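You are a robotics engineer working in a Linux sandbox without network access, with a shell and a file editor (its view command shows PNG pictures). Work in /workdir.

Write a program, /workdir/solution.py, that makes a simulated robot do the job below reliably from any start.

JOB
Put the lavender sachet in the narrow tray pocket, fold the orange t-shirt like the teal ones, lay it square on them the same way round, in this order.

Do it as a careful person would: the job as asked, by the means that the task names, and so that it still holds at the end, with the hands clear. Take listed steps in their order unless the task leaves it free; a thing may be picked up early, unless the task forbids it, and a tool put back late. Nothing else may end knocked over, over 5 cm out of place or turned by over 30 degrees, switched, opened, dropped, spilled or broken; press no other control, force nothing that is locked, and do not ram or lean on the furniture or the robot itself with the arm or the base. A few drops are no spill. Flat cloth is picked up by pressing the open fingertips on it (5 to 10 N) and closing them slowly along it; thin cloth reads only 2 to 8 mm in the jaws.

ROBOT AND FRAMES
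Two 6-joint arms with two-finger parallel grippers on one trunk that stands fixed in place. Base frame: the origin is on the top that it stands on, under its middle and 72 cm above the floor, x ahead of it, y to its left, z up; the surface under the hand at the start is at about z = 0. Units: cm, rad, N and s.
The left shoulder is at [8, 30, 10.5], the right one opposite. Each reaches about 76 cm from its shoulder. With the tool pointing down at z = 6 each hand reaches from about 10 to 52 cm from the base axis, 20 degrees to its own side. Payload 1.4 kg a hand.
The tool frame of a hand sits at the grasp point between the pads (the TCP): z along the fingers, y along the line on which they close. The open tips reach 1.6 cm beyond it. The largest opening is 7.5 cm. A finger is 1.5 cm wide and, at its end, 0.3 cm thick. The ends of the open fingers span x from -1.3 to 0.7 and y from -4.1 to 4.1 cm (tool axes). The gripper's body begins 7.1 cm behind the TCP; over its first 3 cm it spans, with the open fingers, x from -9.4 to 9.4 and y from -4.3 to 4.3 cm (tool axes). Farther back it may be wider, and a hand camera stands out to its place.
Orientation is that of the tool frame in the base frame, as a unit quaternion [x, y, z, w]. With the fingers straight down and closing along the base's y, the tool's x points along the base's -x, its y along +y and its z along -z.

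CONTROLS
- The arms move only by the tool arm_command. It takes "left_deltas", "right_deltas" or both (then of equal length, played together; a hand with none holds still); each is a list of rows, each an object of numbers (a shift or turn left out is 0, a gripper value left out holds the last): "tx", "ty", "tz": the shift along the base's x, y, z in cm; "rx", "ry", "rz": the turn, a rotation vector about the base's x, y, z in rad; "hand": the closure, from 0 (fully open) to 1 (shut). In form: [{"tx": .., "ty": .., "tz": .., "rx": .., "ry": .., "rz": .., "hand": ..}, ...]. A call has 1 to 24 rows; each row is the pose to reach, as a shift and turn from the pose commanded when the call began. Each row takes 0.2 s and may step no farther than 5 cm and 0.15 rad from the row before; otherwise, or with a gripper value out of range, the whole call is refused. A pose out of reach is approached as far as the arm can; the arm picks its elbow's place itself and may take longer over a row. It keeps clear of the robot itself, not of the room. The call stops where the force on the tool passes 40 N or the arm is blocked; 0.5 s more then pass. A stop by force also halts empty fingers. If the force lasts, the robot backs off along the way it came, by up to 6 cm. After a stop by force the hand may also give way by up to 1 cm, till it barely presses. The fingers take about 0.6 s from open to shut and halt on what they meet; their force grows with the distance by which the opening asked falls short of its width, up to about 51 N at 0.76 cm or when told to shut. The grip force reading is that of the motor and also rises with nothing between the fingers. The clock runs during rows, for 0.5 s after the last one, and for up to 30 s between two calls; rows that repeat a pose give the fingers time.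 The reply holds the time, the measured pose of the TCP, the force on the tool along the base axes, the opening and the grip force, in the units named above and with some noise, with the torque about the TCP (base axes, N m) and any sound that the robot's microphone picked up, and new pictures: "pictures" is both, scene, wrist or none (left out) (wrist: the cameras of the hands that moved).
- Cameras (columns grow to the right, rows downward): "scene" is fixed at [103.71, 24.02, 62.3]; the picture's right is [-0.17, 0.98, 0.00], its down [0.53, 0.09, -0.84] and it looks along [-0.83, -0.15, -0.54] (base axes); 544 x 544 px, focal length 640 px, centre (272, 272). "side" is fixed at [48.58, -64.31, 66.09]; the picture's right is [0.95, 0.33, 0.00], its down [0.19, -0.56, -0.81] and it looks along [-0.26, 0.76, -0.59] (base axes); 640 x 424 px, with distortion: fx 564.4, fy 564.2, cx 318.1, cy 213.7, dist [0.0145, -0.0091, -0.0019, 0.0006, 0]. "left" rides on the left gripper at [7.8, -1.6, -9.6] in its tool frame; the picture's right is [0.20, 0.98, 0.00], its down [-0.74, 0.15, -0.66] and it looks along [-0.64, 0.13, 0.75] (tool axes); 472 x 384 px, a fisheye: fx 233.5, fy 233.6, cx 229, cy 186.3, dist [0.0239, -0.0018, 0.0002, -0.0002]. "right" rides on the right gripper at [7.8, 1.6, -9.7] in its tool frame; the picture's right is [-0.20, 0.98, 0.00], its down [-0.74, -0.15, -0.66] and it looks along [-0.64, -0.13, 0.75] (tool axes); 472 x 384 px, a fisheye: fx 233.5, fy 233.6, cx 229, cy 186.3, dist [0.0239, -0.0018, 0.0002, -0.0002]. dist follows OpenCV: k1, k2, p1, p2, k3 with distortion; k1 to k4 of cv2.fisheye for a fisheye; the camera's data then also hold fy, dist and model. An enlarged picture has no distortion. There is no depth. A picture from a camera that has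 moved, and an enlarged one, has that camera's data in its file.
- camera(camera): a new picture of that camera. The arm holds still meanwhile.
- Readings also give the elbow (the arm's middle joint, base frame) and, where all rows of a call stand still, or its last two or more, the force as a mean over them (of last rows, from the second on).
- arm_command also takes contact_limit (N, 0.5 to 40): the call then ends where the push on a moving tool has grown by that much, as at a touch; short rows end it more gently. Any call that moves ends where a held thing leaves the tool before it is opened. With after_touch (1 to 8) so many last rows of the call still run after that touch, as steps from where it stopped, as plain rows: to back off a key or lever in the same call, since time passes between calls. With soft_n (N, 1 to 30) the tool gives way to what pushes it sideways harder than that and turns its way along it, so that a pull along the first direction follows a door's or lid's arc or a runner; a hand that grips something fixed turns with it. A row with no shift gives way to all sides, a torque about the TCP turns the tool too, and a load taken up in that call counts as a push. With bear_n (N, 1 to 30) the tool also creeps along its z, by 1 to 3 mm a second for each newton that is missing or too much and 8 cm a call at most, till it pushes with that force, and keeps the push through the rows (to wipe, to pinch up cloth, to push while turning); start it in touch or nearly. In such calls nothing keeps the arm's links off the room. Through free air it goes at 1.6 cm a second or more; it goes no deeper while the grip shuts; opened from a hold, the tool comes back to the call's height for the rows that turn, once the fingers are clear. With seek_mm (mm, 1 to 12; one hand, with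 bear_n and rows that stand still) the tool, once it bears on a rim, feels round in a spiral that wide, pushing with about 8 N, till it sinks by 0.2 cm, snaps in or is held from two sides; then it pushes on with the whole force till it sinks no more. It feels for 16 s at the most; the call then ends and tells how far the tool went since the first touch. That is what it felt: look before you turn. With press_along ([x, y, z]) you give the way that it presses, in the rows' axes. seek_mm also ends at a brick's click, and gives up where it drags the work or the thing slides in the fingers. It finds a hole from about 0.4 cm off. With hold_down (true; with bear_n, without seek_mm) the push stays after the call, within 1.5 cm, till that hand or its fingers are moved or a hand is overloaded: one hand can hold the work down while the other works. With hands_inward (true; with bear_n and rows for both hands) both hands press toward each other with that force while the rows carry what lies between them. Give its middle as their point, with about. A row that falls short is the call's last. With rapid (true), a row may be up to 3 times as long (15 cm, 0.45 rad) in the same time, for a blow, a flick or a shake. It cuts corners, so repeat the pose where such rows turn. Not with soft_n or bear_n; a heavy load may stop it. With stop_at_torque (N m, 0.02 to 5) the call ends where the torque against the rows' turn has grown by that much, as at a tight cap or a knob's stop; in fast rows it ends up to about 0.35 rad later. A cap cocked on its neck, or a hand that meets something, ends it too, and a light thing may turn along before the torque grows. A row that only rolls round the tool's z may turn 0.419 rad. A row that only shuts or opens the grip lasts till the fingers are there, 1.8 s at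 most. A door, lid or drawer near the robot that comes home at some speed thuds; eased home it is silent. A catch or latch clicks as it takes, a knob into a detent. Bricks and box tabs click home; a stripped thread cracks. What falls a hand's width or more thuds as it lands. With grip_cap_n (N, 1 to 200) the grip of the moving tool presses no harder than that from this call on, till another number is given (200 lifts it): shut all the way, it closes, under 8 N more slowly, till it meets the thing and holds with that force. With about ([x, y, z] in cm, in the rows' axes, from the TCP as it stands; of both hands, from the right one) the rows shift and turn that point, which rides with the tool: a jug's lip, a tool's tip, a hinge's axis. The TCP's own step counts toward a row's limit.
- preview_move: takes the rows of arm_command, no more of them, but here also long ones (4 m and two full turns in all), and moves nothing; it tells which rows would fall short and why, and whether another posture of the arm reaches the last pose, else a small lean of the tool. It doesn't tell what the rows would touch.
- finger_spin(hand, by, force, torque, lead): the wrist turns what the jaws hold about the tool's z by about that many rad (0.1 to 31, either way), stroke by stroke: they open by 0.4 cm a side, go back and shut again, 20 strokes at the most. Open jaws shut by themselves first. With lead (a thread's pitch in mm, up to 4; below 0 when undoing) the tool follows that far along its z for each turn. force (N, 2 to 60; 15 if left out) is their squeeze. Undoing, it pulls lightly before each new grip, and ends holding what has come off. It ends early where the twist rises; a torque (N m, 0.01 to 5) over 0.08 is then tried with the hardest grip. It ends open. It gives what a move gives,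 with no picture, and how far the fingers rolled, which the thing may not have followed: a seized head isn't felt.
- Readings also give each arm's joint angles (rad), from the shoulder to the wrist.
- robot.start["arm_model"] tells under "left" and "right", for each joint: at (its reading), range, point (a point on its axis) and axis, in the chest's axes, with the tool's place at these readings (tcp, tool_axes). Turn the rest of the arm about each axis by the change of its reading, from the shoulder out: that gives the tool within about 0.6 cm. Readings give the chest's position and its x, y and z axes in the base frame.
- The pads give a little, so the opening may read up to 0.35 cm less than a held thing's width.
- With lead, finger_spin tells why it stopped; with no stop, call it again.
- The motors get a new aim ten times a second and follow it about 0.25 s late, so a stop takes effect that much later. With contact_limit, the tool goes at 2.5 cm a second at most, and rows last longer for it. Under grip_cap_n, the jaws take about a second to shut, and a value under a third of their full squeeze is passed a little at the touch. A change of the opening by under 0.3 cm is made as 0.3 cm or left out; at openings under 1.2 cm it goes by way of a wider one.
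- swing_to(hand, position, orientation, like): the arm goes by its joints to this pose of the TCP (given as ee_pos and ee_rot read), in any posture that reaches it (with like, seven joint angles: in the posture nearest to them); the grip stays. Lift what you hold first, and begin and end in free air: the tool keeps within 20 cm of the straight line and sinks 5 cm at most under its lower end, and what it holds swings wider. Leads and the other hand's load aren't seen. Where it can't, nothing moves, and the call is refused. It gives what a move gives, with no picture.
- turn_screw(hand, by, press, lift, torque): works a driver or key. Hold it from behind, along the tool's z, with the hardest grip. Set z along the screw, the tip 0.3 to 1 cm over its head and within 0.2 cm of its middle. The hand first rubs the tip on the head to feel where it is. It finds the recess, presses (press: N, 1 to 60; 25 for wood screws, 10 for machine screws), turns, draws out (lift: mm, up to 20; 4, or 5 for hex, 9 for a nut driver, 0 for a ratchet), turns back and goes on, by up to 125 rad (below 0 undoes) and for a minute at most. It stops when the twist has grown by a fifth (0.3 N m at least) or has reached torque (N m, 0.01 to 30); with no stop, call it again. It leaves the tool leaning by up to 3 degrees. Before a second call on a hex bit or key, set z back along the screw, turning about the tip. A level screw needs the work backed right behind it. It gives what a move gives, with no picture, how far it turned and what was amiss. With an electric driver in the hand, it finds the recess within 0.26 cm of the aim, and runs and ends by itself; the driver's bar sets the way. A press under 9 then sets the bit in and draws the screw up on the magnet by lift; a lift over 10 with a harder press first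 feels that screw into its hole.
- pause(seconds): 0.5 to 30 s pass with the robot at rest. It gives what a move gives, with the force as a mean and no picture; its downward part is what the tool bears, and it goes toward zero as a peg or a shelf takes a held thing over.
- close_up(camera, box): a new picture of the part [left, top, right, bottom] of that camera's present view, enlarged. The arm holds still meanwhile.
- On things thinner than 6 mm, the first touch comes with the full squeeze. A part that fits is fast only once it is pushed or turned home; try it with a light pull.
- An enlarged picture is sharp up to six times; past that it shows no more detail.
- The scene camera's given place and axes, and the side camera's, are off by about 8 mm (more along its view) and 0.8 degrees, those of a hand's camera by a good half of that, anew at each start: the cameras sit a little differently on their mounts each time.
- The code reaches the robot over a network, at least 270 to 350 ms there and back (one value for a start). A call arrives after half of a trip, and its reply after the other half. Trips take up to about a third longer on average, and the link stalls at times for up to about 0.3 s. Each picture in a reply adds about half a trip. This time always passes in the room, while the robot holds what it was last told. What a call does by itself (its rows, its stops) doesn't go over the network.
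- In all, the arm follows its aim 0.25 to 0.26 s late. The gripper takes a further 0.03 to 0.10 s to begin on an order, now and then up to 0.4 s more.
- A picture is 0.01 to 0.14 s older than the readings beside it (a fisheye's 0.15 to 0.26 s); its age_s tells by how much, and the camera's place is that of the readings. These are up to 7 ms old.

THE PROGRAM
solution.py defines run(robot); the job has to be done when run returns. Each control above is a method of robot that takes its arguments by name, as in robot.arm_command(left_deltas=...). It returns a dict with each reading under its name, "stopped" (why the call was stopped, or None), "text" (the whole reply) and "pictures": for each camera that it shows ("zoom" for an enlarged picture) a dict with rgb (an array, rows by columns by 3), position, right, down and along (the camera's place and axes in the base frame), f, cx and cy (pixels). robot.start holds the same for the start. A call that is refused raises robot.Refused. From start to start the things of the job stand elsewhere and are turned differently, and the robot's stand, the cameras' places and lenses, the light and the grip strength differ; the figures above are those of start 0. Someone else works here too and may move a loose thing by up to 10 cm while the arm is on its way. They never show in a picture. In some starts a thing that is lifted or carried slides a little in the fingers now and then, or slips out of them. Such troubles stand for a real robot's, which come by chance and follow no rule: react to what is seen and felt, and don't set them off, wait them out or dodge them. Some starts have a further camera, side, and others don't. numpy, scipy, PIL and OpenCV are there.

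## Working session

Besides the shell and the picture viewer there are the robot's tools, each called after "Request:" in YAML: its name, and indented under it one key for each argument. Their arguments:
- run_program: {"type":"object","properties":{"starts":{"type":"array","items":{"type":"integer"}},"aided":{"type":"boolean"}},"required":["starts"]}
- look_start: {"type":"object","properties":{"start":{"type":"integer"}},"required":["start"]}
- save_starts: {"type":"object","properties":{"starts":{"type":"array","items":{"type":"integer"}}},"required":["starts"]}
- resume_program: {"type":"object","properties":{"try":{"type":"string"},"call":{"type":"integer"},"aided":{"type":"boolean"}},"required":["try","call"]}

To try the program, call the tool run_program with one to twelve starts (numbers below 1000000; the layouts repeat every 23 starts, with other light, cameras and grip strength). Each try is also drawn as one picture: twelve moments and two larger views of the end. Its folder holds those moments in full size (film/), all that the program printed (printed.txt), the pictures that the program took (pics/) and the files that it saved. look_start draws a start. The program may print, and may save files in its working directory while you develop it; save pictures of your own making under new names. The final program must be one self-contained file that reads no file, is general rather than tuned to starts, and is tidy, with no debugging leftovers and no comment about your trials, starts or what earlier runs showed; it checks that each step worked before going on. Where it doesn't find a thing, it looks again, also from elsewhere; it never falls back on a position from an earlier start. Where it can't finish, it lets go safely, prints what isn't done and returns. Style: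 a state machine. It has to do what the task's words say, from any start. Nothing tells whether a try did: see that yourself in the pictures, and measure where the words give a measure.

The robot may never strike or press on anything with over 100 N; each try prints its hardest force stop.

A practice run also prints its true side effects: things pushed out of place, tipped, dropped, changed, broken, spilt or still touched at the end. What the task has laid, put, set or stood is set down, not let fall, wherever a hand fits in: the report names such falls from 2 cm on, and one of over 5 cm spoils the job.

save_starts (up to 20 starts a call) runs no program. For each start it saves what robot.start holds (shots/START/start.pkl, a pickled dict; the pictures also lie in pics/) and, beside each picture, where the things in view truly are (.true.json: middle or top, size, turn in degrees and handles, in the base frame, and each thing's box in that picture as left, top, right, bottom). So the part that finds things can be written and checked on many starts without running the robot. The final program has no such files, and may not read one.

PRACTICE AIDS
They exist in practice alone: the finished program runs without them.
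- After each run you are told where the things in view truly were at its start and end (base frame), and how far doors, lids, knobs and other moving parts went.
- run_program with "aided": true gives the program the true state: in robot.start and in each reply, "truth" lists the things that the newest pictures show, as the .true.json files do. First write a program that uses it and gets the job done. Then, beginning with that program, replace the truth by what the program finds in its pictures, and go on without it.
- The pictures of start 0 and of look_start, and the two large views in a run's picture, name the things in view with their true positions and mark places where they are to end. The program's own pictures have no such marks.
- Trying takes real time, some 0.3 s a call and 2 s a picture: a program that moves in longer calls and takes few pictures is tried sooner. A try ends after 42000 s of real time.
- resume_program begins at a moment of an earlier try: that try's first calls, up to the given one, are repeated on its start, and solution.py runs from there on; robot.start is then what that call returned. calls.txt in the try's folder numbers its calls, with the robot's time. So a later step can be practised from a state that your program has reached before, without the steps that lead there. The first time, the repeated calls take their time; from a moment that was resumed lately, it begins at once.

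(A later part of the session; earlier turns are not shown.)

```bash
cd /workdir && cp -r src src_017 && ls runs | tail -15 && wc -l src/*.py && cat src/d_job.py
```

```text
016_start6
016_start7
016_start9
017_start1
017_start15
017_start16
017_start17
017_start18
017_start19
017_start21
017_start22
017_start5
017_start6
017_start7
017_start9
  262 src/a_kin.py
  104 src/b_arms.py
  297 src/c_see.py
  569 src/d_job.py
 1232 total


# ---------------------------------------------------------------- handling cloth

PILE, TRAY, POCKET_FLOOR = (22.9, 18.9, 4.8), (33.6, 24.0, 2.4), 0.6
SHIRT_LENGTH, COLLAR = 42.8, 5.3
HOVER, THINNEST_HOLD = 4.8, 0.08
AHEAD = np.array([1.0, 0.0])


class Grip:
    """A corner or edge of the shirt and the way to take it: the inner finger lands `bite` from it, along `inward`."""

    def __init__(self, point, outward, inward, corner=False, offset=0.0, bite=3.3, opening=4.0, doubt=4.0, **attitude):
        self.point, self.outward, self.inward = point, unit(outward), unit(inward)
        self.corner, self.offset, self.bite, self.opening, self.doubt = corner, offset, bite, opening, doubt
        self.attitudes = attitudes(self.inward, **attitude)

    def inside(self, depth):
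        return self.point + self.offset + depth * self.inward

    def middle(self):
        return self.inside(self.bite - self.opening / 2)

    def find(self, outline, reach):
        if self.corner:
            return outline.corner(self.outward, self.point, reach)
        return outline.edge(self.point, self.outward, reach)


class Handling:
    """Looking at the shirt, taking hold of it and letting it go."""

    def __init__(self, robot):
        self.arms = Arms(robot)
        self.eyes = Eyes(self.arms)
        self.lane, self.table = 0.0, None

    def outline(self, *views):
        outline = Outline()
        for view in views:
            outline.add(view, self.table)
        return outline

    def parked(self, hand):
        p = [26, self.lane + SIDE[hand] * 26, 19]
        return To(p, tool(0.3 * azimuth(hand, p)))

    def park(self):
        """Takes the hands out of the scene camera's view, and a picture with it."""
        step = {hand: self.parked(hand) for hand in HANDS}
        if 'scene' not in self.arms.reading['pictures'] or any(norm(step[hand].p - self.arms.aim[hand][0]) > 0.1 for hand in HANDS):
            self.arms.move(step, look='scene')

    def tour(self, z):
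        """Views of the table from the hands, one place after another."""
        for hand, y in (('left', 40), ('left', 22), ('left', 4), ('right', -14), ('right', -32)):
            for x in (46, 32):
                self.arms.move({other: self.parked(other) for other in HANDS} | {hand: To([x, y, 15], tool(azimuth(hand, [x, y])), WIDE_OPEN)},
                               look='wrist')
                yield self.eyes.hand(hand, z)

    def search(self, name, find, z):
        """Looks with the hands for a thing that the scene camera doesn't show."""
        found = next(filter(None, map(find, self.tour(z))), None)
        if found is None:
            raise Trouble(f'the {name} is not in sight')
        return found

    def overview(self, z=0.3):
        self.park()
        outline = self.outline(self.eyes.scene(z))
        if area(outline.cloth) < 100:
            outline = self.outline(*self.tour(z))
        if area(outline.cloth) < 100:
            raise Trouble('the shirt is not in sight')
        return outline

    def abreast(self, x, span, z, R=None, rows=1):
        """A step that holds the hands side by side over the lane."""
        places = {hand: [x, self.lane + SIDE[hand] * span / 2, z] for hand in HANDS}
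        return {hand: To(p, R[hand] if R else tool(azimuth(hand, p)), rows=rows) for hand, p in places.items()}

    def shifted(self, hands, level, up, jaws=None, rows=1):
        """A step that shifts hands from where they are now; `level` gives each hand's shift along the table."""
        return {hand: To(off_base(hand, self.arms.aim[hand][0] + at(level(hand), up)), None, jaws, rows) for hand in hands}

    def look_closely(self, hand, grip, z=0.2, farther=0.0):
        """Moves a grip to where the hand's camera sees it, if that is within its doubt or `farther` beyond."""
        reach = grip.doubt + farther
        found = grip.find(self.outline(self.eyes.hand(hand, z)), reach + 1)
        if found is not None and norm(found - grip.point) < reach:
            if grip.corner and not farther:
                self.eyes.calibrate((at(grip.point, z), at(found, z)))
            grip.point = found

    def pinch_attitudes(self, grips):
        return self.arms.choose({hand: ([at(grip.middle(), z) for z in (-0.5, HOVER)], *grip.attitudes) for hand, grip in grips.items()})

    def first_workable(self, choices):
        """The first of several sets of grips that the hands can take."""
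        for grips in choices[:-1]:
            try:
                self.pinch_attitudes(grips)
                return grips
            except Trouble:
                continue
        return choices[-1]

    def approach(self, step):
        """Comes down to a step from above and looks with the hands' cameras."""
        self.arms.move({hand: to._replace(p=off_base(hand, to.p + 3 * UP)) for hand, to in step.items()}, step, look='wrist')

    def pinch(self, grips):
        """Takes the grips, a dict by hand, pressing the open fingertips on the cloth and closing them along it."""
        arms, R = self.arms, self.pinch_attitudes(grips)
        for hand, grip in grips.items():
            grip.inward = unit(R[hand][:2, 1] * np.sign(R[hand][:2, 1] @ grip.inward))
        empty = grips

        def step(z, opening=1.0, rows=1):
            return {hand: To(at(grip.middle(), z), R[hand], opening * grip.opening, rows) for hand, grip in empty.items()}

        for attempt in range(3):
            if attempt:
                arms.move(step(0.8, rows=4), step(HOVER), look='wrist')
            else:
                self.approach(step(HOVER))
            for hand, grip in empty.items():
                self.look_closely(hand, grip, farther=3.0 * attempt)
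            self.shut(step(2.2, rows=2), step(-0.7, rows=3), step(-0.8), step(-1.1 - 0.3 * attempt, 0, 5), step(-0.9, 0, 2))
            empty = {hand: grip for hand, grip in grips.items() if arms.width(hand) < THINNEST_HOLD}
            if not empty:
                return
        raise Trouble('the fingers keep closing on nothing')

    def shut(self, *steps):
        """Plays steps that end with shut jaws; cloth that escapes a finger on the way doesn't end them."""
        try:
            self.arms.move(*steps)
        except Slipped:
            self.arms.move(steps[-1], steps[-1])

    def gather(self, grips, more_dip):
        """Takes a stack of layers by its sides: the inner fingers hold it down and the outer ones push its edges up to them."""
        arms, R = self.arms, self.pinch_attitudes(grips)

        def step(closure, z, rows=1):
            poses = {}
            for hand, grip in grips.items():
                opening, leant = (1 - closure) * grip.opening, lean(R[hand], grip.inward, closure * more_dip)
                to_inner = leant[:, 1] * np.sign(leant[:2, 1] @ grip.inward) * opening / 2
                middle = grip.inside(grip.bite - 0.8 * closure) - to_inner[:2]
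                poses[hand] = To(at(middle, z + abs(to_inner[2])), leant, opening, rows)
            return poses

        self.approach(step(0, HOVER))
        for hand, grip in grips.items():
            self.look_closely(hand, grip, 0.8)
        self.shut(step(0, 2.5, 2), step(0, -0.4, 3), step(0, -0.5), step(0.5, -0.5, 4), step(1, -0.3, 4), step(1, -0.2, 2))
        if min(map(arms.width, grips)) < THINNEST_HOLD:
            raise Trouble('the fingers missed the folded shirt')

    def swing_over(self, landings, count=6, stride=3.0):
        """Carries the hands in arcs to their landings, a dict of hand -> (position, orientation, height of the arc)."""
        steps = [{} for _ in range(count)]
        for hand, (p, R, height) in landings.items():
            start, R_start = at(self.arms.aim[hand][0], 0.2), self.arms.aim[hand][1]
            for step, f in zip(steps, np.arange(1, count + 1) / count):
                level = start + (p - start) * (1 - math.cos(f * math.pi)) / 2
                z = start[2] + f * (p[2] - start[2]) + height * math.sin(f * math.pi)
                step[hand] = To(at(level, z), turn(f * turn_between(R_start, R)) @ R_start)
        self.carry(*steps, stride=stride)

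    def carry(self, *steps, **options):
        """Moves with cloth in the hands, and checks that it stayed there."""
        holding = [hand for hand in HANDS if self.arms.jaws[hand] == 0]
        self.arms.move(*steps, **options)
        if any(self.arms.width(hand) < THINNEST_HOLD for hand in holding):
            raise Slipped('the cloth has left the fingers')

    def let_go(self, wipes):
        """Opens the hands and draws each along its wipe, which rolls out the pinched tuft, then lifts them."""
        def step(share, up, rows):
            return self.shifted(wipes, lambda hand: share * wipes[hand], up, 2.8, rows)

        self.arms.move(step(0.4, 0.1, 3), step(1.0, 0.3, 2), step(1.25, 7.0, 2))


# ---------------------------------------------------------------- the job

Part = namedtuple('Part', 'stations held unfolded widest crease ahead bite z')


class Job(Handling):
    """The state machine. Each state looks, checks what came before, acts, and returns the next state."""

    MOST_VISITS, MOST_TROUBLES, MOST_SPREADS = 12, 4, 4
    PARTS = (Part((4, 7), 7, 15.0, 12.0, 8.2, 0.0, 2.5, 1.3), Part((27, 30, 33), 30, 18.7, 12.6, 8.8, 1.5, 2.8, 1.7))

    def __init__(self, robot):
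        super().__init__(robot)
        self.pile = self.shirt = None
        self.table_edge = 0.0
        self.visits, self.troubles, self.folds = Counter(), Counter(), Counter()
        self.to_do = ['put the sachet in the pocket', 'fold the t-shirt', 'lay it on the pile']

    def run(self):
        state = self.survey
        while state and self.visits[state] < self.MOST_VISITS and self.troubles[state] < self.MOST_TROUBLES:
            self.visits[state] += 1
            try:
                state = state()
            except Trouble as trouble:
                print(f'{state.__name__}: {trouble}')
                self.troubles[state] += 1
                state = self.recover(state)
        self.release_all()
        print('Not done: ' + '; '.join(self.to_do) if self.to_do else 'Done.')

    def done(self, task):
        self.to_do = [other for other in self.to_do if task not in other]

    def recover(self, state):
        """Lets go, and goes back to the state that looks at how things lie now."""
        self.release_all()
        return {self.spread_by_sleeves: self.take_first_sleeve, self.spread_by_hem: self.check_flat, self.check_flat: self.spread_by_hem,
                self.fold_in_half: self.check_fold, self.stack: self.check_fold}.get(state, state)

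    def release_all(self):
        """Sets down what the hands hold and takes them out of the way."""
        arms = self.arms
        holding = [hand for hand in HANDS if arms.jaws[hand] < 2.5]
        try:
            if holding:
                arms.move({hand: To(at(arms.aim[hand][0], 2 + arms.space.height(arms.aim[hand][0][:2]))) for hand in holding})
                self.let_go({hand: np.zeros(2) for hand in holding})
            self.park()
        except Trouble as trouble:
            print(f'letting go: {trouble}')

    # ---- the pile and the sachet

    def survey(self):
        self.find_pile()
        self.find_pocket()
        self.lane = float(np.clip(self.pile.point(-8)[1] - 34, -17, 3))
        return self.stow_sachet

    def find_pile(self):
        """Finds the pile and the way it is turned in the scene picture, then its exact place with the left hand's camera."""
        self.park()
        seen = self.eyes.scene(3.8).pile()
        self.set_pile(Frame(seen.point(-1.5), seen.along) if seen else self.search('teal pile', View.pile, 3.8))
        for _ in range(2):
            self.arms.move({'left': To(at(self.pile.point(-5), 9), tool(angle(self.pile.along)), WIDE_OPEN)}, look='wrist')
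            close, tips = self.eyes.hand('left', 3.8).pile(), self.arms.pose('left')[0][:2]
            if close is None:
                raise Trouble("the teal pile doesn't show from close by")
            before, under_tips = self.pile, Frame(tips, self.pile.along)
            self.set_pile(Frame(under_tips.point(0.6 - close.s(tips), -0.3 - close.t(tips)), before.along))
            if norm(before.origin - self.pile.origin) < 2.5:
                break

    def set_pile(self, pile):
        """Takes the frame at the pile's far edge; the tray and its pocket lie around it."""
        self.pile = pile
        middle, tray = (Frame(pile.point(ahead - PILE[0] / 2), pile.along) for ahead in (0.0, 3.2))
        self.pocket = Frame(pile.point(4.95), pile.along)
        self.arms.space.blocks, self.arms.space.wall = [(tray, TRAY), (middle, PILE)], tray.origin[1] + 26
        self.over_pile = middle.covers(GRID, PILE, 5.0)
        self.beside_tray = (GRID[..., 0] > 9) & (tray.t(GRID) < -13) & (tray.t(GRID) > -80)

    def find_pocket(self):
        """Looks down into the pocket, with the hand turned as it will be with the sachet."""
        place = self.pocket.origin
        self.arms.move({'left': To(at(place, 9), tool(self.sachet_yaw(place, self.pocket.across)), WIDE_OPEN)},
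                       {'left': To(at(place, 6), rows=2)}, look='wrist')
        self.pocket = self.eyes.hand('left', TRAY[2]).pocket(self.pocket) or self.pocket

    def find_sachet(self):
        self.park()
        return self.eyes.scene(1.3).sachet() or self.search('sachet', View.sachet, 1.3)

    @staticmethod
    def sachet_yaw(xy, along):
        """The yaw at which the left hand closes across a sachet lying at xy."""
        return angle(along * np.sign(along @ heading(azimuth('left', xy) - 0.3)))

    def stow_sachet(self):
        arms, seen = self.arms, self.find_sachet()
        yaw = self.sachet_yaw(seen.origin, seen.along)
        hover, sachet = 5.4 + arms.space.height(seen.origin), seen
        arms.move({'left': To(at(seen.origin, 10), tool(yaw), WIDE_OPEN)})
        for _ in range(3):
            aimed = sachet
            arms.move({'left': To(at(aimed.origin, hover), rows=2)}, look='wrist')
            sachet = self.eyes.hand('left', 1.4).sachet()
            if sachet is None or norm(sachet.origin - aimed.origin) > 4.5 or abs(sachet.along @ seen.across) > 0.4:
                raise Trouble('the sachet is no longer where it was seen')
            if norm(sachet.origin - aimed.origin) < 1.2:
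                break
        self.eyes.calibrate((at(seen.origin, 1.3), at(sachet.origin, 1.3)))
        arms.move({'left': To(at(sachet.origin, hover - 1), rows=2)}, {'left': To(at(sachet.origin, 0.7), rows=5)})
        arms.move({'left': To(jaws=0)}, grip_cap_n=12)
        width = arms.width('left')
        if not 1.7 < width < 4.7:
            arms.move({'left': To(jaws=WIDE_OPEN, rows=3)}, {'left': To(at(sachet.origin, 9))})
< truncated lines 330-334 >
...(sachet.origin, 4.4), rows=2)}, {'left': To(at(gate, 4.4), tool((yaw + final_yaw) / 2))},
                  {'left': To(at(place, 4.4), tool(final_yaw))}, stride=3.0)
        # A hand that stops too high has met a wall of the pocket.
        for shift in (0.0, 0.7, -0.7, 1.4, -1.4, 0.0):
            place = self.pocket.point(shift)
            arms.move({'left': To(at(arms.aim['left'][0], 4.4), rows=2)}, {'left': To(at(place, 4.4), rows=2)},
                      {'left': To(at(place, 1.3), rows=5)}, {'left': To()})
            if arms.pose('left')[0][2] < max(seated, 1.7) + 0.55:
                break
        arms.move({'left': To(jaws=min(width + 1.3, 4.9), rows=3)}, {'left': To(at(place, 6.5), rows=4)}, {'left': To(jaws=WIDE_OPEN, rows=2)},
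                  grip_cap_n=200, look='wrist')
        return self.check_sachet

    def check_sachet(self):
        sachet = self.eyes.hand('left', 1.7).sachet()
        if sachet is None or not self.pocket.covers(sachet.origin, (4.0, 16)) or abs(sachet.along @ self.pocket.along) > 0.45:
            return self.stow_sachet
        self.done('sachet')
        self.park()
        self.find_table()
        return self.take_first_sleeve

    # ---- spreading the shirt

    def find_table(self):
        self.table_edge = self.eyes.scene(0.0).table_edge(self.lane) + 0.4
        self.table = self.beside_tray & (GRID[..., 0] < self.table_edge - 1.2)

    def take_first_sleeve(self):
        """Lifts the sleeve that sticks out of the heap toward the tray, which draws the other one out."""
        outline, outward = self.overview(), heading(1.9)
        corner = outline.corner(outward, outline.middle(), 25)
        if corner is None:
            raise Trouble('no sleeve shows')
        middle = self.outline(self.eyes.scene(4.0)).middle()
        self.pinch({'left': Grip(corner, outward, unit(middle - corner) - outward, corner=True, bite=3.5, turned=[-1])})
        y = np.clip(corner[1] + 21, self.lane + 14, self.lane + 22)
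        self.carry(self.shifted(['left'], lambda hand: np.zeros(2), 5.4, rows=2), {'left': To([32, y - 5, 16.5], tool(-0.6))},
                   {'left': To([33, y, 28.5], tool(-0.5))}, look='scene')
        return self.spread_by_sleeves

    def spread_by_sleeves(self):
        """Hangs the shirt between its sleeves and lays it down, the hem toward the robot."""
        around = self.arms.aim['left'][0][:2] - [3, 24]
        corner = self.outline(self.eyes.scene(0.3)).corner(heading(-1.9), around, 11)
        if corner is None:
            raise Trouble("the second sleeve doesn't show")
        self.pinch({'right': Grip(corner, heading(-2.2), heading(0.8), corner=True, bite=3.4, turned=[1])})
        far = min(55, self.table_edge - 3.5)
        self.carry(self.shifted(['right'], lambda hand: np.zeros(2), 5.4, rows=2),
                   self.abreast(28, 34, 30.5), self.abreast(24, 41, 38.5, rows=4))
        self.carry(self.abreast(30, 41, 27.5), self.abreast(far - 12, 41, 12.5), self.abreast(far, 41, 2.0))
        self.let_go({hand: np.zeros(2) for hand in HANDS})
        return self.spread_by_hem

    @staticmethod
    def near_corners(outline):
        """The two corners of the shirt that are nearest the robot, and the frame between them."""
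        frame = Frame(outline.middle(), AHEAD)
        for _ in range(2):
            corners = {hand: outline.corner(unit(SIDE[hand] * frame.across - 1.2 * frame.along), frame.origin, 40) for hand in HANDS}
            if any(corner is None for corner in corners.values()) or norm(corners['left'] - corners['right']) < 9:
                raise Trouble("the hem's corners don't show")
            frame = Frame((corners['left'] + corners['right']) / 2, left_of(corners['right'] - corners['left']))
        return corners, frame

    def collar_points(self, outline, frame):
        """The two points of the collar, which reach farthest along the frame. A hand looks if they may be out of sight."""
        def far_end():
            return Frame(frame.point(frame.s(GRID[largest(outline.cloth)]).max() - 1), frame.along)

        if not outline.seen[far_end().covers(GRID, (3.5, 15))].all():
            self.arms.move({'left': To(at(far_end().origin, 7), tool(angle(frame.along)), WIDE_OPEN)}, look='wrist')
            outline.add(self.eyes.hand('left', 0.3), self.table)
        points = {hand: outline.corner(frame.along, far_end().point(0, SIDE[hand] * COLLAR), 4.5) for hand in HANDS}
        if any(point is None for point in points.values()):
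            raise Trouble("the collar doesn't show")
        return points

    def measure(self, outline):
        """Sets the spread shirt's frame, from the middle of its hem toward its collar, and tells whether it lies flat."""
        _, hem = self.near_corners(outline)
        sides = [[outline.edge(hem.point(s, SIDE[hand] * 15), SIDE[hand] * hem.across, 6) for hand in HANDS] for s in range(6, 21, 3)]
        sides = np.array([pair for pair in sides if all(edge is not None for edge in pair)])
        if len(sides) < 2:
            raise Trouble("the shirt's sides don't show")
        waist, width = sides.mean((0, 1)), np.median(norm(sides[:, 0] - sides[:, 1]))
        collar = self.collar_points(outline, Frame(waist, hem.along))
        neck, spread = (collar['left'] + collar['right']) / 2, collar['left'] - collar['right']
        axis = Frame(waist, neck - waist)
        middle = axis.point(axis.s(hem.origin))
        edge = outline.edge(middle, -axis.along, half=6)
        self.shirt = Frame(middle if edge is None else edge, axis.along)
        return width > 28.5 and self.shirt.s(neck) > 1.32 * width and spread @ axis.across > 8.6 and abs(spread @ axis.along) < 1.5

    Z_EDGE = 36.0

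    def spread_by_hem(self):
        """Hangs the shirt by the corners of its hem and draws it over the table's edge onto the table, the collar last."""
        corners, hem = self.near_corners(self.overview())
        grips = self.first_workable([
            {hand: Grip(corners[hand], SIDE[hand] * hem.across - hem.along, 0.5 * hem.along - SIDE[hand] * hem.across,
                        corner=True, offset=up * hem.along, turned=[SIDE[hand]]) for hand in HANDS} for up in (0.7, 2.0, 3.3, 4.6)])
        self.pinch(grips)
        up, span = norm(grips['left'].offset) - 0.7, 26.5
        near = np.clip(self.table_edge - SHIRT_LENGTH + 0.8, 13.5, 21.5) + up
        ends = self.abreast(near, span, 1.4)
        R = self.arms.choose({hand: ([np.array(ends[hand].p)], *attitudes(0.2 * AHEAD - [0, SIDE[hand]], turned=[SIDE[hand]], firm=0.3))
                              for hand in HANDS})

        def beyond_edge(by, z, rows=1):
            reach = min(farthest_x(hand, self.lane + SIDE[hand] * span / 2, z - up) for hand in HANDS)
            return self.abreast(min(self.table_edge + by, reach), span, z - up, rows=rows)

        self.carry(self.shifted(HANDS, lambda hand: 2 * hem.along, 6.4, rows=2), beyond_edge(-18, 28.5), beyond_edge(-1, 46),
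                   beyond_edge(3.5, 44, 2), beyond_edge(4.5, self.Z_EDGE + 3, 2))
        self.carry(beyond_edge(0, self.Z_EDGE, 2), self.abreast(near + 18, span, 0.45 * self.Z_EDGE),
                   self.abreast(near + 6, span, 5.0, R), self.abreast(near, span, 1.4, R, rows=3))
        self.let_go({hand: np.zeros(2) for hand in HANDS})
        return self.check_flat

    def check_flat(self):
        flat = self.measure(self.overview())
        return self.fold_sides if flat or self.visits[self.spread_by_hem] >= self.MOST_SPREADS else self.spread_by_hem

    # ---- folding

    def half_width(self, outline, hand, stations):
        """How far the shirt reaches out on a hand's side, at most, at these distances from the hem."""
        outward = SIDE[hand] * self.shirt.across
        edges = [outline.edge(self.shirt.point(s) + 15 * outward, outward, reach=11) for s in stations]
        return max((SIDE[hand] * self.shirt.t(edge) for edge in edges if edge is not None), default=None)

    def fold_sides(self):
        """Folds in the next part of a side that still reaches out too far."""
        outline = self.overview(0.8)
        for hand in HANDS:
            for part in self.PARTS:
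                reach = self.half_width(outline, hand, part.stations)
                if (reach or part.unfolded * (not self.folds[hand, part])) > part.widest and self.folds[hand, part] < 2:
                    self.folds[hand, part] += 1
                    self.fold_part(hand, part, reach or part.unfolded)
                    return self.fold_sides
        return self.fold_in_half

    def fold_part(self, hand, part, reach):
        shirt, outward = self.shirt, SIDE[hand] * self.shirt.across
        grip = Grip(shirt.point(part.held) + reach * outward, outward, -outward, bite=part.bite, opening=part.bite + 0.8)
        self.pinch({hand: grip})
        held = grip.inside(grip.bite)
        landing = held - 2 * max((held - shirt.origin) @ outward - part.crease, 1.5) * outward + part.ahead * shirt.along
        height = max(3.2, 0.36 * norm(landing - grip.middle()))
        self.swing_over({hand: (at(landing, part.z), lean(self.arms.aim[hand][1], outward, 0.45), height)})
        self.let_go({hand: -2.5 * outward})

    LANDING, HELD, INNER, RELEASE, LEAN = 0.8, 5.0, 3.6, 2.2, 0.1

    def hem_middle(self, outline):
        """The middle of the hem, now that the sides are folded in."""
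        shirt = self.shirt
        sides = [outline.edge(shirt.point(4.5, SIDE[hand] * 8), SIDE[hand] * shirt.across, half=2.5) for hand in HANDS]
        middle = shirt.origin if any(side is None for side in sides) else shirt.point(0, shirt.t(np.mean(sides, 0)))
        edge = outline.edge(middle, -shirt.along, half=5)
        return middle if edge is None else edge

    def fold_in_half(self):
        """Takes both shoulders with the flaps under them and lays the collar just beyond the hem."""
        hem = self.hem_middle(self.overview(1.0))
        collar = self.collar_points(self.overview(0.5), self.shirt)
        neck = (collar['left'] + collar['right']) / 2
        shirt = self.shirt = Frame(hem, neck - hem)
        grips = {}
        for hand in HANDS:
            outward = SIDE[hand] * shirt.across
            grips[hand] = Grip(neck + 7.4 * outward - 1.1 * shirt.along, shirt.along, -shirt.along - 0.42 * outward, offset=0.8 * outward,
                               bite=4.0, opening=4.8, doubt=1.5, tilt=0.5, turned=[SIDE[hand]])
        self.pinch(grips)
        landings = {hand: at(shirt.point(self.LANDING, shirt.t(grip.middle())), 3.0) for hand, grip in grips.items()}
        R = self.arms.choose({hand: ([p, p + 4 * UP + at(2 * shirt.along, 0)], *grips[hand].attitudes) for hand, p in landings.items()})
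        self.swing_over({hand: (landings[hand], R[hand], 10.5) for hand in HANDS}, count=8, stride=3.5)
        self.let_go({hand: -2.5 * shirt.along for hand in HANDS})
        return self.check_fold

    @staticmethod
    def extents(frame, points):
        """The near, far, right and left bounds of points in a frame."""
        return (*np.percentile(frame.s(points), [0.5, 99]), *np.percentile(frame.t(points), [0.7, 99.3]))

    def check_fold(self):
        """Turns the shirt's frame square to the fold."""
        shirt, cloth = self.shirt, largest(self.overview(1.3).cloth)
        self.packet = GRID[cloth]
        near, far, right, left = self.extents(shirt, self.packet)
        if far - near > 36:
            return self.fold_in_half
        fold = straight_edge(cloth, Frame(shirt.point(far - 0.5, (left + right) / 2), shirt.along))
        if fold is None or not 17 < far - near < 28:
            raise Trouble('the shirt is not folded in half')
        self.shirt = Frame(shirt.origin, fold.along)
        self.done('fold')
        return self.stack

    # ---- onto the pile

    def fold_on_pile(self, near):
        """Frame on the shirt's fold as the newest scene picture shows it against the pile, or None."""
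        return straight_edge(np.sqrt(self.eyes.scene(PILE[2] + 1.0).rgb[..., 0]), Frame(near, self.pile.along))

    def stack(self):
        """Lifts the folded shirt by the sides of its open end, lays it on the pile, the fold first, and draws it square."""
        self.find_pile()
        arms, shirt, held = self.arms, self.shirt, self.HELD
        near, far, right, left = self.extents(shirt, self.packet)
        sides = self.extents(shirt, self.packet[abs(shirt.s(self.packet) - held) < 1.5])[:1:-1]
        bite = np.clip((sides[0] - sides[1]) / 2 - self.INNER, 4.0, 6.1)
        grips = {hand: Grip(shirt.point(held, t), SIDE[hand] * shirt.across, -SIDE[hand] * shirt.across, bite=bite, opening=bite + 1.4,
                            doubt=2.0, dip=0.2, turned=[SIDE[hand]], firm=2.0) for hand, t in zip(HANDS, sides)}
        self.gather(grips, 0.25)
        start = Frame((grips['left'].point + grips['right'].point) / 2, shirt.along)
        end = Frame(self.pile.point(held + 0.8 - (near + far + PILE[0]) / 2), self.pile.along)
        half_span = norm(grips['left'].point - grips['right'].point) / 2 - bite + 1.1
        hang, top = far - held, PILE[2]
        R_start = {hand: lean(arms.aim[hand][1], grip.inward, self.LEAN) for hand, grip in grips.items()}

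        def step(frame, s, z, rows=1, yaw=0.0):
            hands = Frame(frame.point(s), heading(angle(frame.along) + yaw))
            turned = turn([0, 0, angle(hands.along) - angle(start.along)])
            return {hand: To(at(hands.point(0, SIDE[hand] * half_span), z), turned @ R_start[hand], rows=rows) for hand in HANDS}

        yaw, low = 0.0, top + self.RELEASE
        self.carry(step(start, 0.7, 4, 3), step(start, 0.3 * hang, 0.65 * hang), stride=3.0)
        self.carry(step(start, hang - 5, top + hang + 1.5), step(end, hang - 4.5, top + hang + 1.5), step(end, hang - 4.5, top + hang, 3),
                   step(end, hang - 5.5, top + 0.72 * hang), step(end, 5, top + 5.5), step(end, self.DRAW, low + 0.6, 2), stride=2.8, look='scene')
        for s in (self.DRAW / 2, 0.0):
            fold = self.fold_on_pile(end.point(s + self.DRAW / 2 + hang - 1))
            if fold:
                yaw = np.clip(yaw - self.GAIN * wrap(angle(fold.along) - angle(end.along)), -0.3, 0.3)
            self.carry(step(end, s, low, 3, yaw), look='scene')

        def withdrawn(out, up, rows):
            return {hand: To(arms.aim[hand][0] + at(SIDE[hand] * out * end.across, up), None, 3.0, rows) for hand in HANDS}

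        arms.move(withdrawn(1.5, 0.6, 4), withdrawn(bite + 0.5, 0.6, 4), withdrawn(bite + 1.5, 8, 2))
        return self.check_stack

    DRAW, GAIN = 2.4, 1.2

    def check_stack(self):
        self.park()
        fold = self.fold_on_pile(self.pile.point(-0.5))
        if fold and abs(self.pile.s(fold.origin)) < 2.5 and abs(fold.along @ self.pile.across) < 0.17:
            self.done('pile')
        return None


def run(robot):
    Job(robot).run()
```

```bash
cd /workdir && cat fin.py pk.py && python fin.py 017 7 9 18 19 16 6 5 17
```

```text
"""fin.py run starts... : final scene crop and last wrist picture rectified, with the pile's true outline"""
exec(open('/workdir/dev/vt2.py').read())
run=sys.argv[1]; ims=[]; C=int(os.environ.get('C',310))
for n in map(int,sys.argv[2:]):
    d=f'runs/{run}_start{n}'; L=open(d+'/log.txt').read().splitlines(); E=json.loads([l for l in L if l.startswith('END')][-1][4:])
    t=max((t for t in E if 'teal' in t['name']),key=lambda t:t['centre'][2]); s=[t for t in E if 'orange' in t['name']][0]; f=Frame(t['centre'][:2],heading(math.radians(t['yaw']-90)))
    c=pic(sorted(glob.glob(d+'/pics/*_scene.png'))[-1]); u=project(c,np.array([at(f.point(2),5)]))[0].astype(int)
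    im=cv2.copyMakeBorder(c['rgb'][:,:,::-1].copy(),200,200,200,200,0)[u[1]+200-115:u[1]+200+115,u[0]+200-115:u[0]+200+115]; im=cv2.resize(im,(C,C),interpolation=cv2.INTER_CUBIC); ims.append(im)
    w=sorted(glob.glob(d+'/pics/*_left.png'))[-1]
    ims.append(draw(handview(n,w,6.5),f.origin,17,None,[(s['neck'],(0,0,255))],f'{n}',C,[(rect(f,(22.9,18.9)),(255,255,0)),(np.array(s['corners']),(0,255,0))]))
grid(ims,int(os.environ.get('K',6)))
"""pk.py run starts: packet truth on the table (shirt frame), while held on the pile and at the end (pile frame)"""
exec(open('/workdir/dev/vt2.py').read())
run=sys.argv[1]; ims=[]
R=lambda v:np.round(np.array(v,float),1).tolist()
for n in map(int,sys.argv[2:]):
    d=f'runs/{run}_start{n}'; L=open(d+'/log.txt').read().splitlines(); E=json.loads([l for l in L if l.startswith('END')][-1][4:])
    m=re.search(r'hem (\[.*?\]) dir (\S+)',[l for l in L if 'MEASURE' in l][-1]); S=Frame(eval(m[1]),heading(math.radians(float(m[2]))))
    t=max((t for t in E if 'teal' in t['name']),key=lambda t:t['centre'][2]); P=Frame(t['centre'][:2],heading(math.radians(t['yaw']-90)))
    st=stages(d); print('==',n,[l for l in L if 'VARIANT' in l][0],'dir',m[2],[l for l in L if 'PILE err' in l][-1].strip())
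    def show(tag,f,s):
        q=np.array(s['corners']+s['own_corners'][:2]+[s['neck']]); c=np.c_[f.s(q[:,:2]),f.t(q[:,:2]),q[:,2]]; b=c[:4]; o=np.argsort(b[:,0]); nr,fr=b[o[:2]],b[o[2:]]; nr,fr=nr[np.argsort(-nr[:,1])],fr[np.argsort(-fr[:,1])]
        print(f'  {tag:6s} near',R(nr[:,:2]),'far',R(fr[:,:2]),'hem',R(c[4:6,:2]),'neck',R(c[6]),'top',s['top_z'],s['lies_open'])
    a=[x for x in st if x[0]=='check_fold'][-1]; show('table',S,a[1])
    i=[k for k,l in enumerate(L) if l.startswith('STATE stack')][0]; print('  ',[l.strip() for l in L[i:i+3]][1:], [R([S.s(np.array(eval(g))),S.t(np.array(eval(g)))]) for l in L[i:i+8] for g in re.findall(r'GRIP \w+ (\[.*?\])',l)])
    W=[l for l in L[i:] if l.startswith('[') and 'l cmd' in l and 'r cmd' in l]
    for l,f in ((W[1],S),(W[4],P)): print('   hands',[(R([f.s(np.array(eval(p))[:2]),f.t(np.array(eval(p))[:2]),eval(p)[2]]),w) for p,w in re.findall(r'at(\[.*?\]) Fz\S+ (w\S+)',l)],end='')
    print()
    b=[x for x in st if x[0]=='stack']; show('held',P,b[-1][1]); show('end',P,[t for t in E if 'orange' in t['name']][0])
    v=View(pic(a[2]),1.7); ims.append(draw(v,S.point(9),17,v.shirt(tablemask(n)),[],str(n),270)); z=cv2.imread(b[-1][3]); ims.append(cv2.resize(z,(270,270),interpolation=cv2.INTER_AREA))
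grid(ims,6)
```

```bash
cd /workdir && cat dev/trace.py dev/v017.py && cat runs/017_start19/printed.txt | head -80
```

```text
# ================= dev trace (not part of the final program)
import json, os, time, traceback
_log = None
def log(*a):
    global _log
    if _log is None: _log = open('log.txt', 'w')
    print(*a, file=_log, flush=True)
def start_no(): return int(os.getcwd().split('start')[-1].split('_')[0])
r1 = lambda v: np.round(np.asarray(v, float), 1).tolist()
class Stop(Exception): pass
LIMIT = 260
DEV = {'truth': [], 'calls': 0}
def true(name, top=False):
    c = [t for t in DEV['truth'] if name in t['name']]
    return max(c, key=lambda t: t.get('centre', [0, 0, 0])[2]) if c else None

_send = Arms.send
def send(self, rows, options):
    t = time.time(); n = max(map(len, rows.values()))
    g = gap(*(spheres(h, *(tuple(np.array([r[k] for r in rows[h]]) for k in (0, 1)) if h in rows else self.aim[h])) for h in HANDS)).min()
    try: _send(self, rows, options)
    except Trouble as e:
        log('  FAULT', e, '|', self.reading['text'][:300].replace('\n', ' ')); raise
    finally:
        r = self.reading
        if r.get('truth'): DEV['truth'] = r['truth']
        log(f"[{r['time_s']:.1f} real {time.time() - t:.0f}] n{n} gap{g:.1f}", *(f"{h[0]} cmd{r1(rows[h][-1][0])} at{r1(self.pose(h)[0])} Fz{r[h + '_force'][2]} w{self.width(h)}" for h in rows), '/'.join(r.get('pictures') or ()) if options.get('pictures') else '')
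    if r['time_s'] > LIMIT: raise Stop
Arms.send = send

def zoom(job, tag):
    s = true('orange'); p = job.arms.reading['pictures'].get('scene')
    if s is None or p is None: return
    log('TRUTH', tag, job.arms.reading['time_s'], json.dumps(s))
    u = project(job.eyes.picture('scene'), np.array(s['corners'] + s['own_corners']))
    lo, hi = np.clip(u.min(0) - 35, 0, 500), np.clip(u.max(0) + 35, 40, 543)
    job.arms.robot.close_up(camera='scene', box=[int(v) for v in (*lo, *hi)])

_move = Arms.move
def move(self, *steps, **k):
    _move(self, *steps, **k)
    if k.get('look') == 'scene' and DEV['job'].table is not None and DEV.get('touched'):
        DEV['touched'] = False; zoom(DEV['job'], DEV['state'])
Arms.move = move

_carry = Handling.carry
def carry(self, *steps, **k):
    DEV['touched'] = True; _carry(self, *steps, **k)
Handling.carry = carry

_close = Handling.look_closely
def look_closely(self, hand, grip, z=0.2, farther=0.0):
    seen = grip.point; _close(self, hand, grip, z, farther); s = true('orange'); R = self.arms.aim[hand][1]; err = ''
    if grip.corner and s:
        oc = np.array(s['own_corners'])[:, :2]; i = norm(oc - grip.point).argmin(); err = f'corner{i} scene_err {r1(seen - oc[i])} wrist_err {r1(grip.point - oc[i])}'
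    log('  GRIP', hand, r1(grip.point), 'moved', r1(grip.point - seen), err, 'yaw', round(math.degrees(angle(-R[:, 0]))), 'z', np.round(R[:, 2], 2).tolist())
Handling.look_closely = look_closely

_pile = Job.set_pile
def set_pile(self, pile):
    _pile(self, pile); t = true('teal'); po = true('pocket')
    if t and po:
        f = Frame(t['centre'][:2], heading(math.radians(t['yaw'] - 90))); c = pile.point(-PILE[0] / 2)
        log('  PILE err s', r1(f.s(c)), 't', r1(f.t(c)), 'yaw', r1(math.degrees(wrap(angle(pile.along) - angle(f.along)))), 'pocket', r1(f.s(self.pocket.origin) - f.s(np.array(po['top'][:2]))))
Job.set_pile = set_pile

_measure = Job.measure
def measure(self, outline):
    c = _measure(self, outline); s = true('orange')
    log('  MEASURE hem', r1(self.shirt.origin), 'dir', r1(math.degrees(angle(self.shirt.along))), 'flat', c, 'area', round(area(outline.cloth)),
        'neck s,t', s and r1([self.shirt.s(np.array(s['neck'][:2])), self.shirt.t(np.array(s['neck'][:2]))]))
    return c
Job.measure = measure

_half = Job.half_width
def half_width(self, outline, hand, stations):
    v = _half(self, outline, hand, stations); log('  half_width', hand, stations, v and r1(v)); return v
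Job.half_width = half_width

_extents = Job.extents
def extents(frame, points):
    v = _extents(frame, points); log('  extents', r1(v)); return v
Job.extents = staticmethod(extents)

_collar = Job.collar_points
def collar_points(self, outline, frame):
    v = _collar(self, outline, frame); log('  collar', [r1([frame.s(p), frame.t(p)]) for p in v.values()]); return v
Job.collar_points = collar_points

_pocket = Job.find_pocket
def find_pocket(self):
    _pocket(self); po = true('pocket')
    if po:
        f = Frame(po['top'][:2], heading(math.radians(po['yaw'] - 90))); log('  POCKET err s', r1(f.s(self.pocket.origin)), 'yaw', r1(math.degrees(wrap(angle(self.pocket.along) - angle(f.along)))))
Job.find_pocket = find_pocket

_fold = Job.fold_on_pile
def fold_on_pile(self, near):
    f = _fold(self, near); log('  FOLD', f and r1([self.pile.s(f.origin), math.degrees(wrap(angle(f.along) - angle(self.pile.along)))]), 'expected', r1(self.pile.s(near))); return f
Job.fold_on_pile = fold_on_pile

_hem = Job.hem_middle
def hem_middle(self, outline):
    p = _hem(self, outline); log('  HEM', r1([self.shirt.s(p), self.shirt.t(p)])); return p
Job.hem_middle = hem_middle

_table = Job.find_table
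def find_table(self):
    _table(self); log('  EDGE', r1(self.table_edge))
Job.find_table = find_table

def traced(name):
    f = getattr(Job, name)
    def g(self):
        DEV['state'] = name; log('STATE', name, 'frame', self.shirt and r1([*self.shirt.origin, math.degrees(angle(self.shirt.along))]))
        try: return f(self)
        except Trouble as e: log('TROUBLE', name, e); DEV['touched'] = True; raise
    g.__name__ = name; setattr(Job, name, g)

def verdict():
    s, t, sa, po = true('orange'), true('teal'), true('sachet'), true('pocket')
    if not (s and t): return
    f = Frame(t['centre'][:2], heading(math.radians(t['yaw'] - 90))); q = np.array(s['corners'] + s['own_corners'] + [s['neck']])
    log('END', json.dumps(DEV['truth'])); t0 = DEV['teal0']
    log('TEAL moved', r1(np.array(t['centre']) - t0['centre']), t['yaw'] - t0['yaw'])
    log('VERDICT s', r1(f.s(q[:4, :2])), 't', r1(f.t(q[:4, :2])), 'top', s['top_z'], 'neck', r1([f.s(q[8, :2]), f.t(q[8, :2]), q[8, 2]]), 'own', [r1([f.s(p[:2]), f.t(p[:2]), p[2]]) for p in q[4:8]])

def variants(job, n): pass

def run(robot):
    DEV['truth'] = robot.start.get('truth', []); DEV['teal0'] = true('teal')
    try:
        job = DEV['job'] = Job(robot); variants(job, start_no())
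        for name in ('survey', 'stow_sachet', 'check_sachet', 'take_first_sleeve', 'spread_by_sleeves', 'spread_by_hem', 'check_flat', 'fold_sides', 'fold_in_half', 'check_fold', 'stack', 'check_stack'):
            if getattr(Job, name).__qualname__.startswith('Job') or name in DEV.get('retrace', ()): traced(name)
        job.run()
    except Stop: log('STOP'); print('time limit')
    except Exception as e: log('CRASH', traceback.format_exc()); print('crash', str(e)[:80])
    verdict()

ORDER = [7, 9, 22, 18, 19, 21, 16, 6, 1, 5, 15, 17]
def variants(job, n):
    v = ORDER.index(n) if n in ORDER else n
    job.Z_EDGE = (36.0, 39.0, 32.5)[v % 3]
    job.HELD = (5.0, 6.5)[v % 2]
    job.LANDING = (0.8, 1.8)[v // 2 % 2]
    log('VARIANT', job.Z_EDGE, job.HELD, job.LANDING)

_check_stack = Job.check_stack
def check_stack(self):
    _check_stack(self)
    self.arms.move({'left': To(at(self.pile.point(-10), 15), tool(angle(self.pile.along) - 1.3), WIDE_OPEN)}, look='wrist')
Job.check_stack = check_stack
DEV['retrace'] = ('check_stack',)
LIMIT = 310
Done.
```

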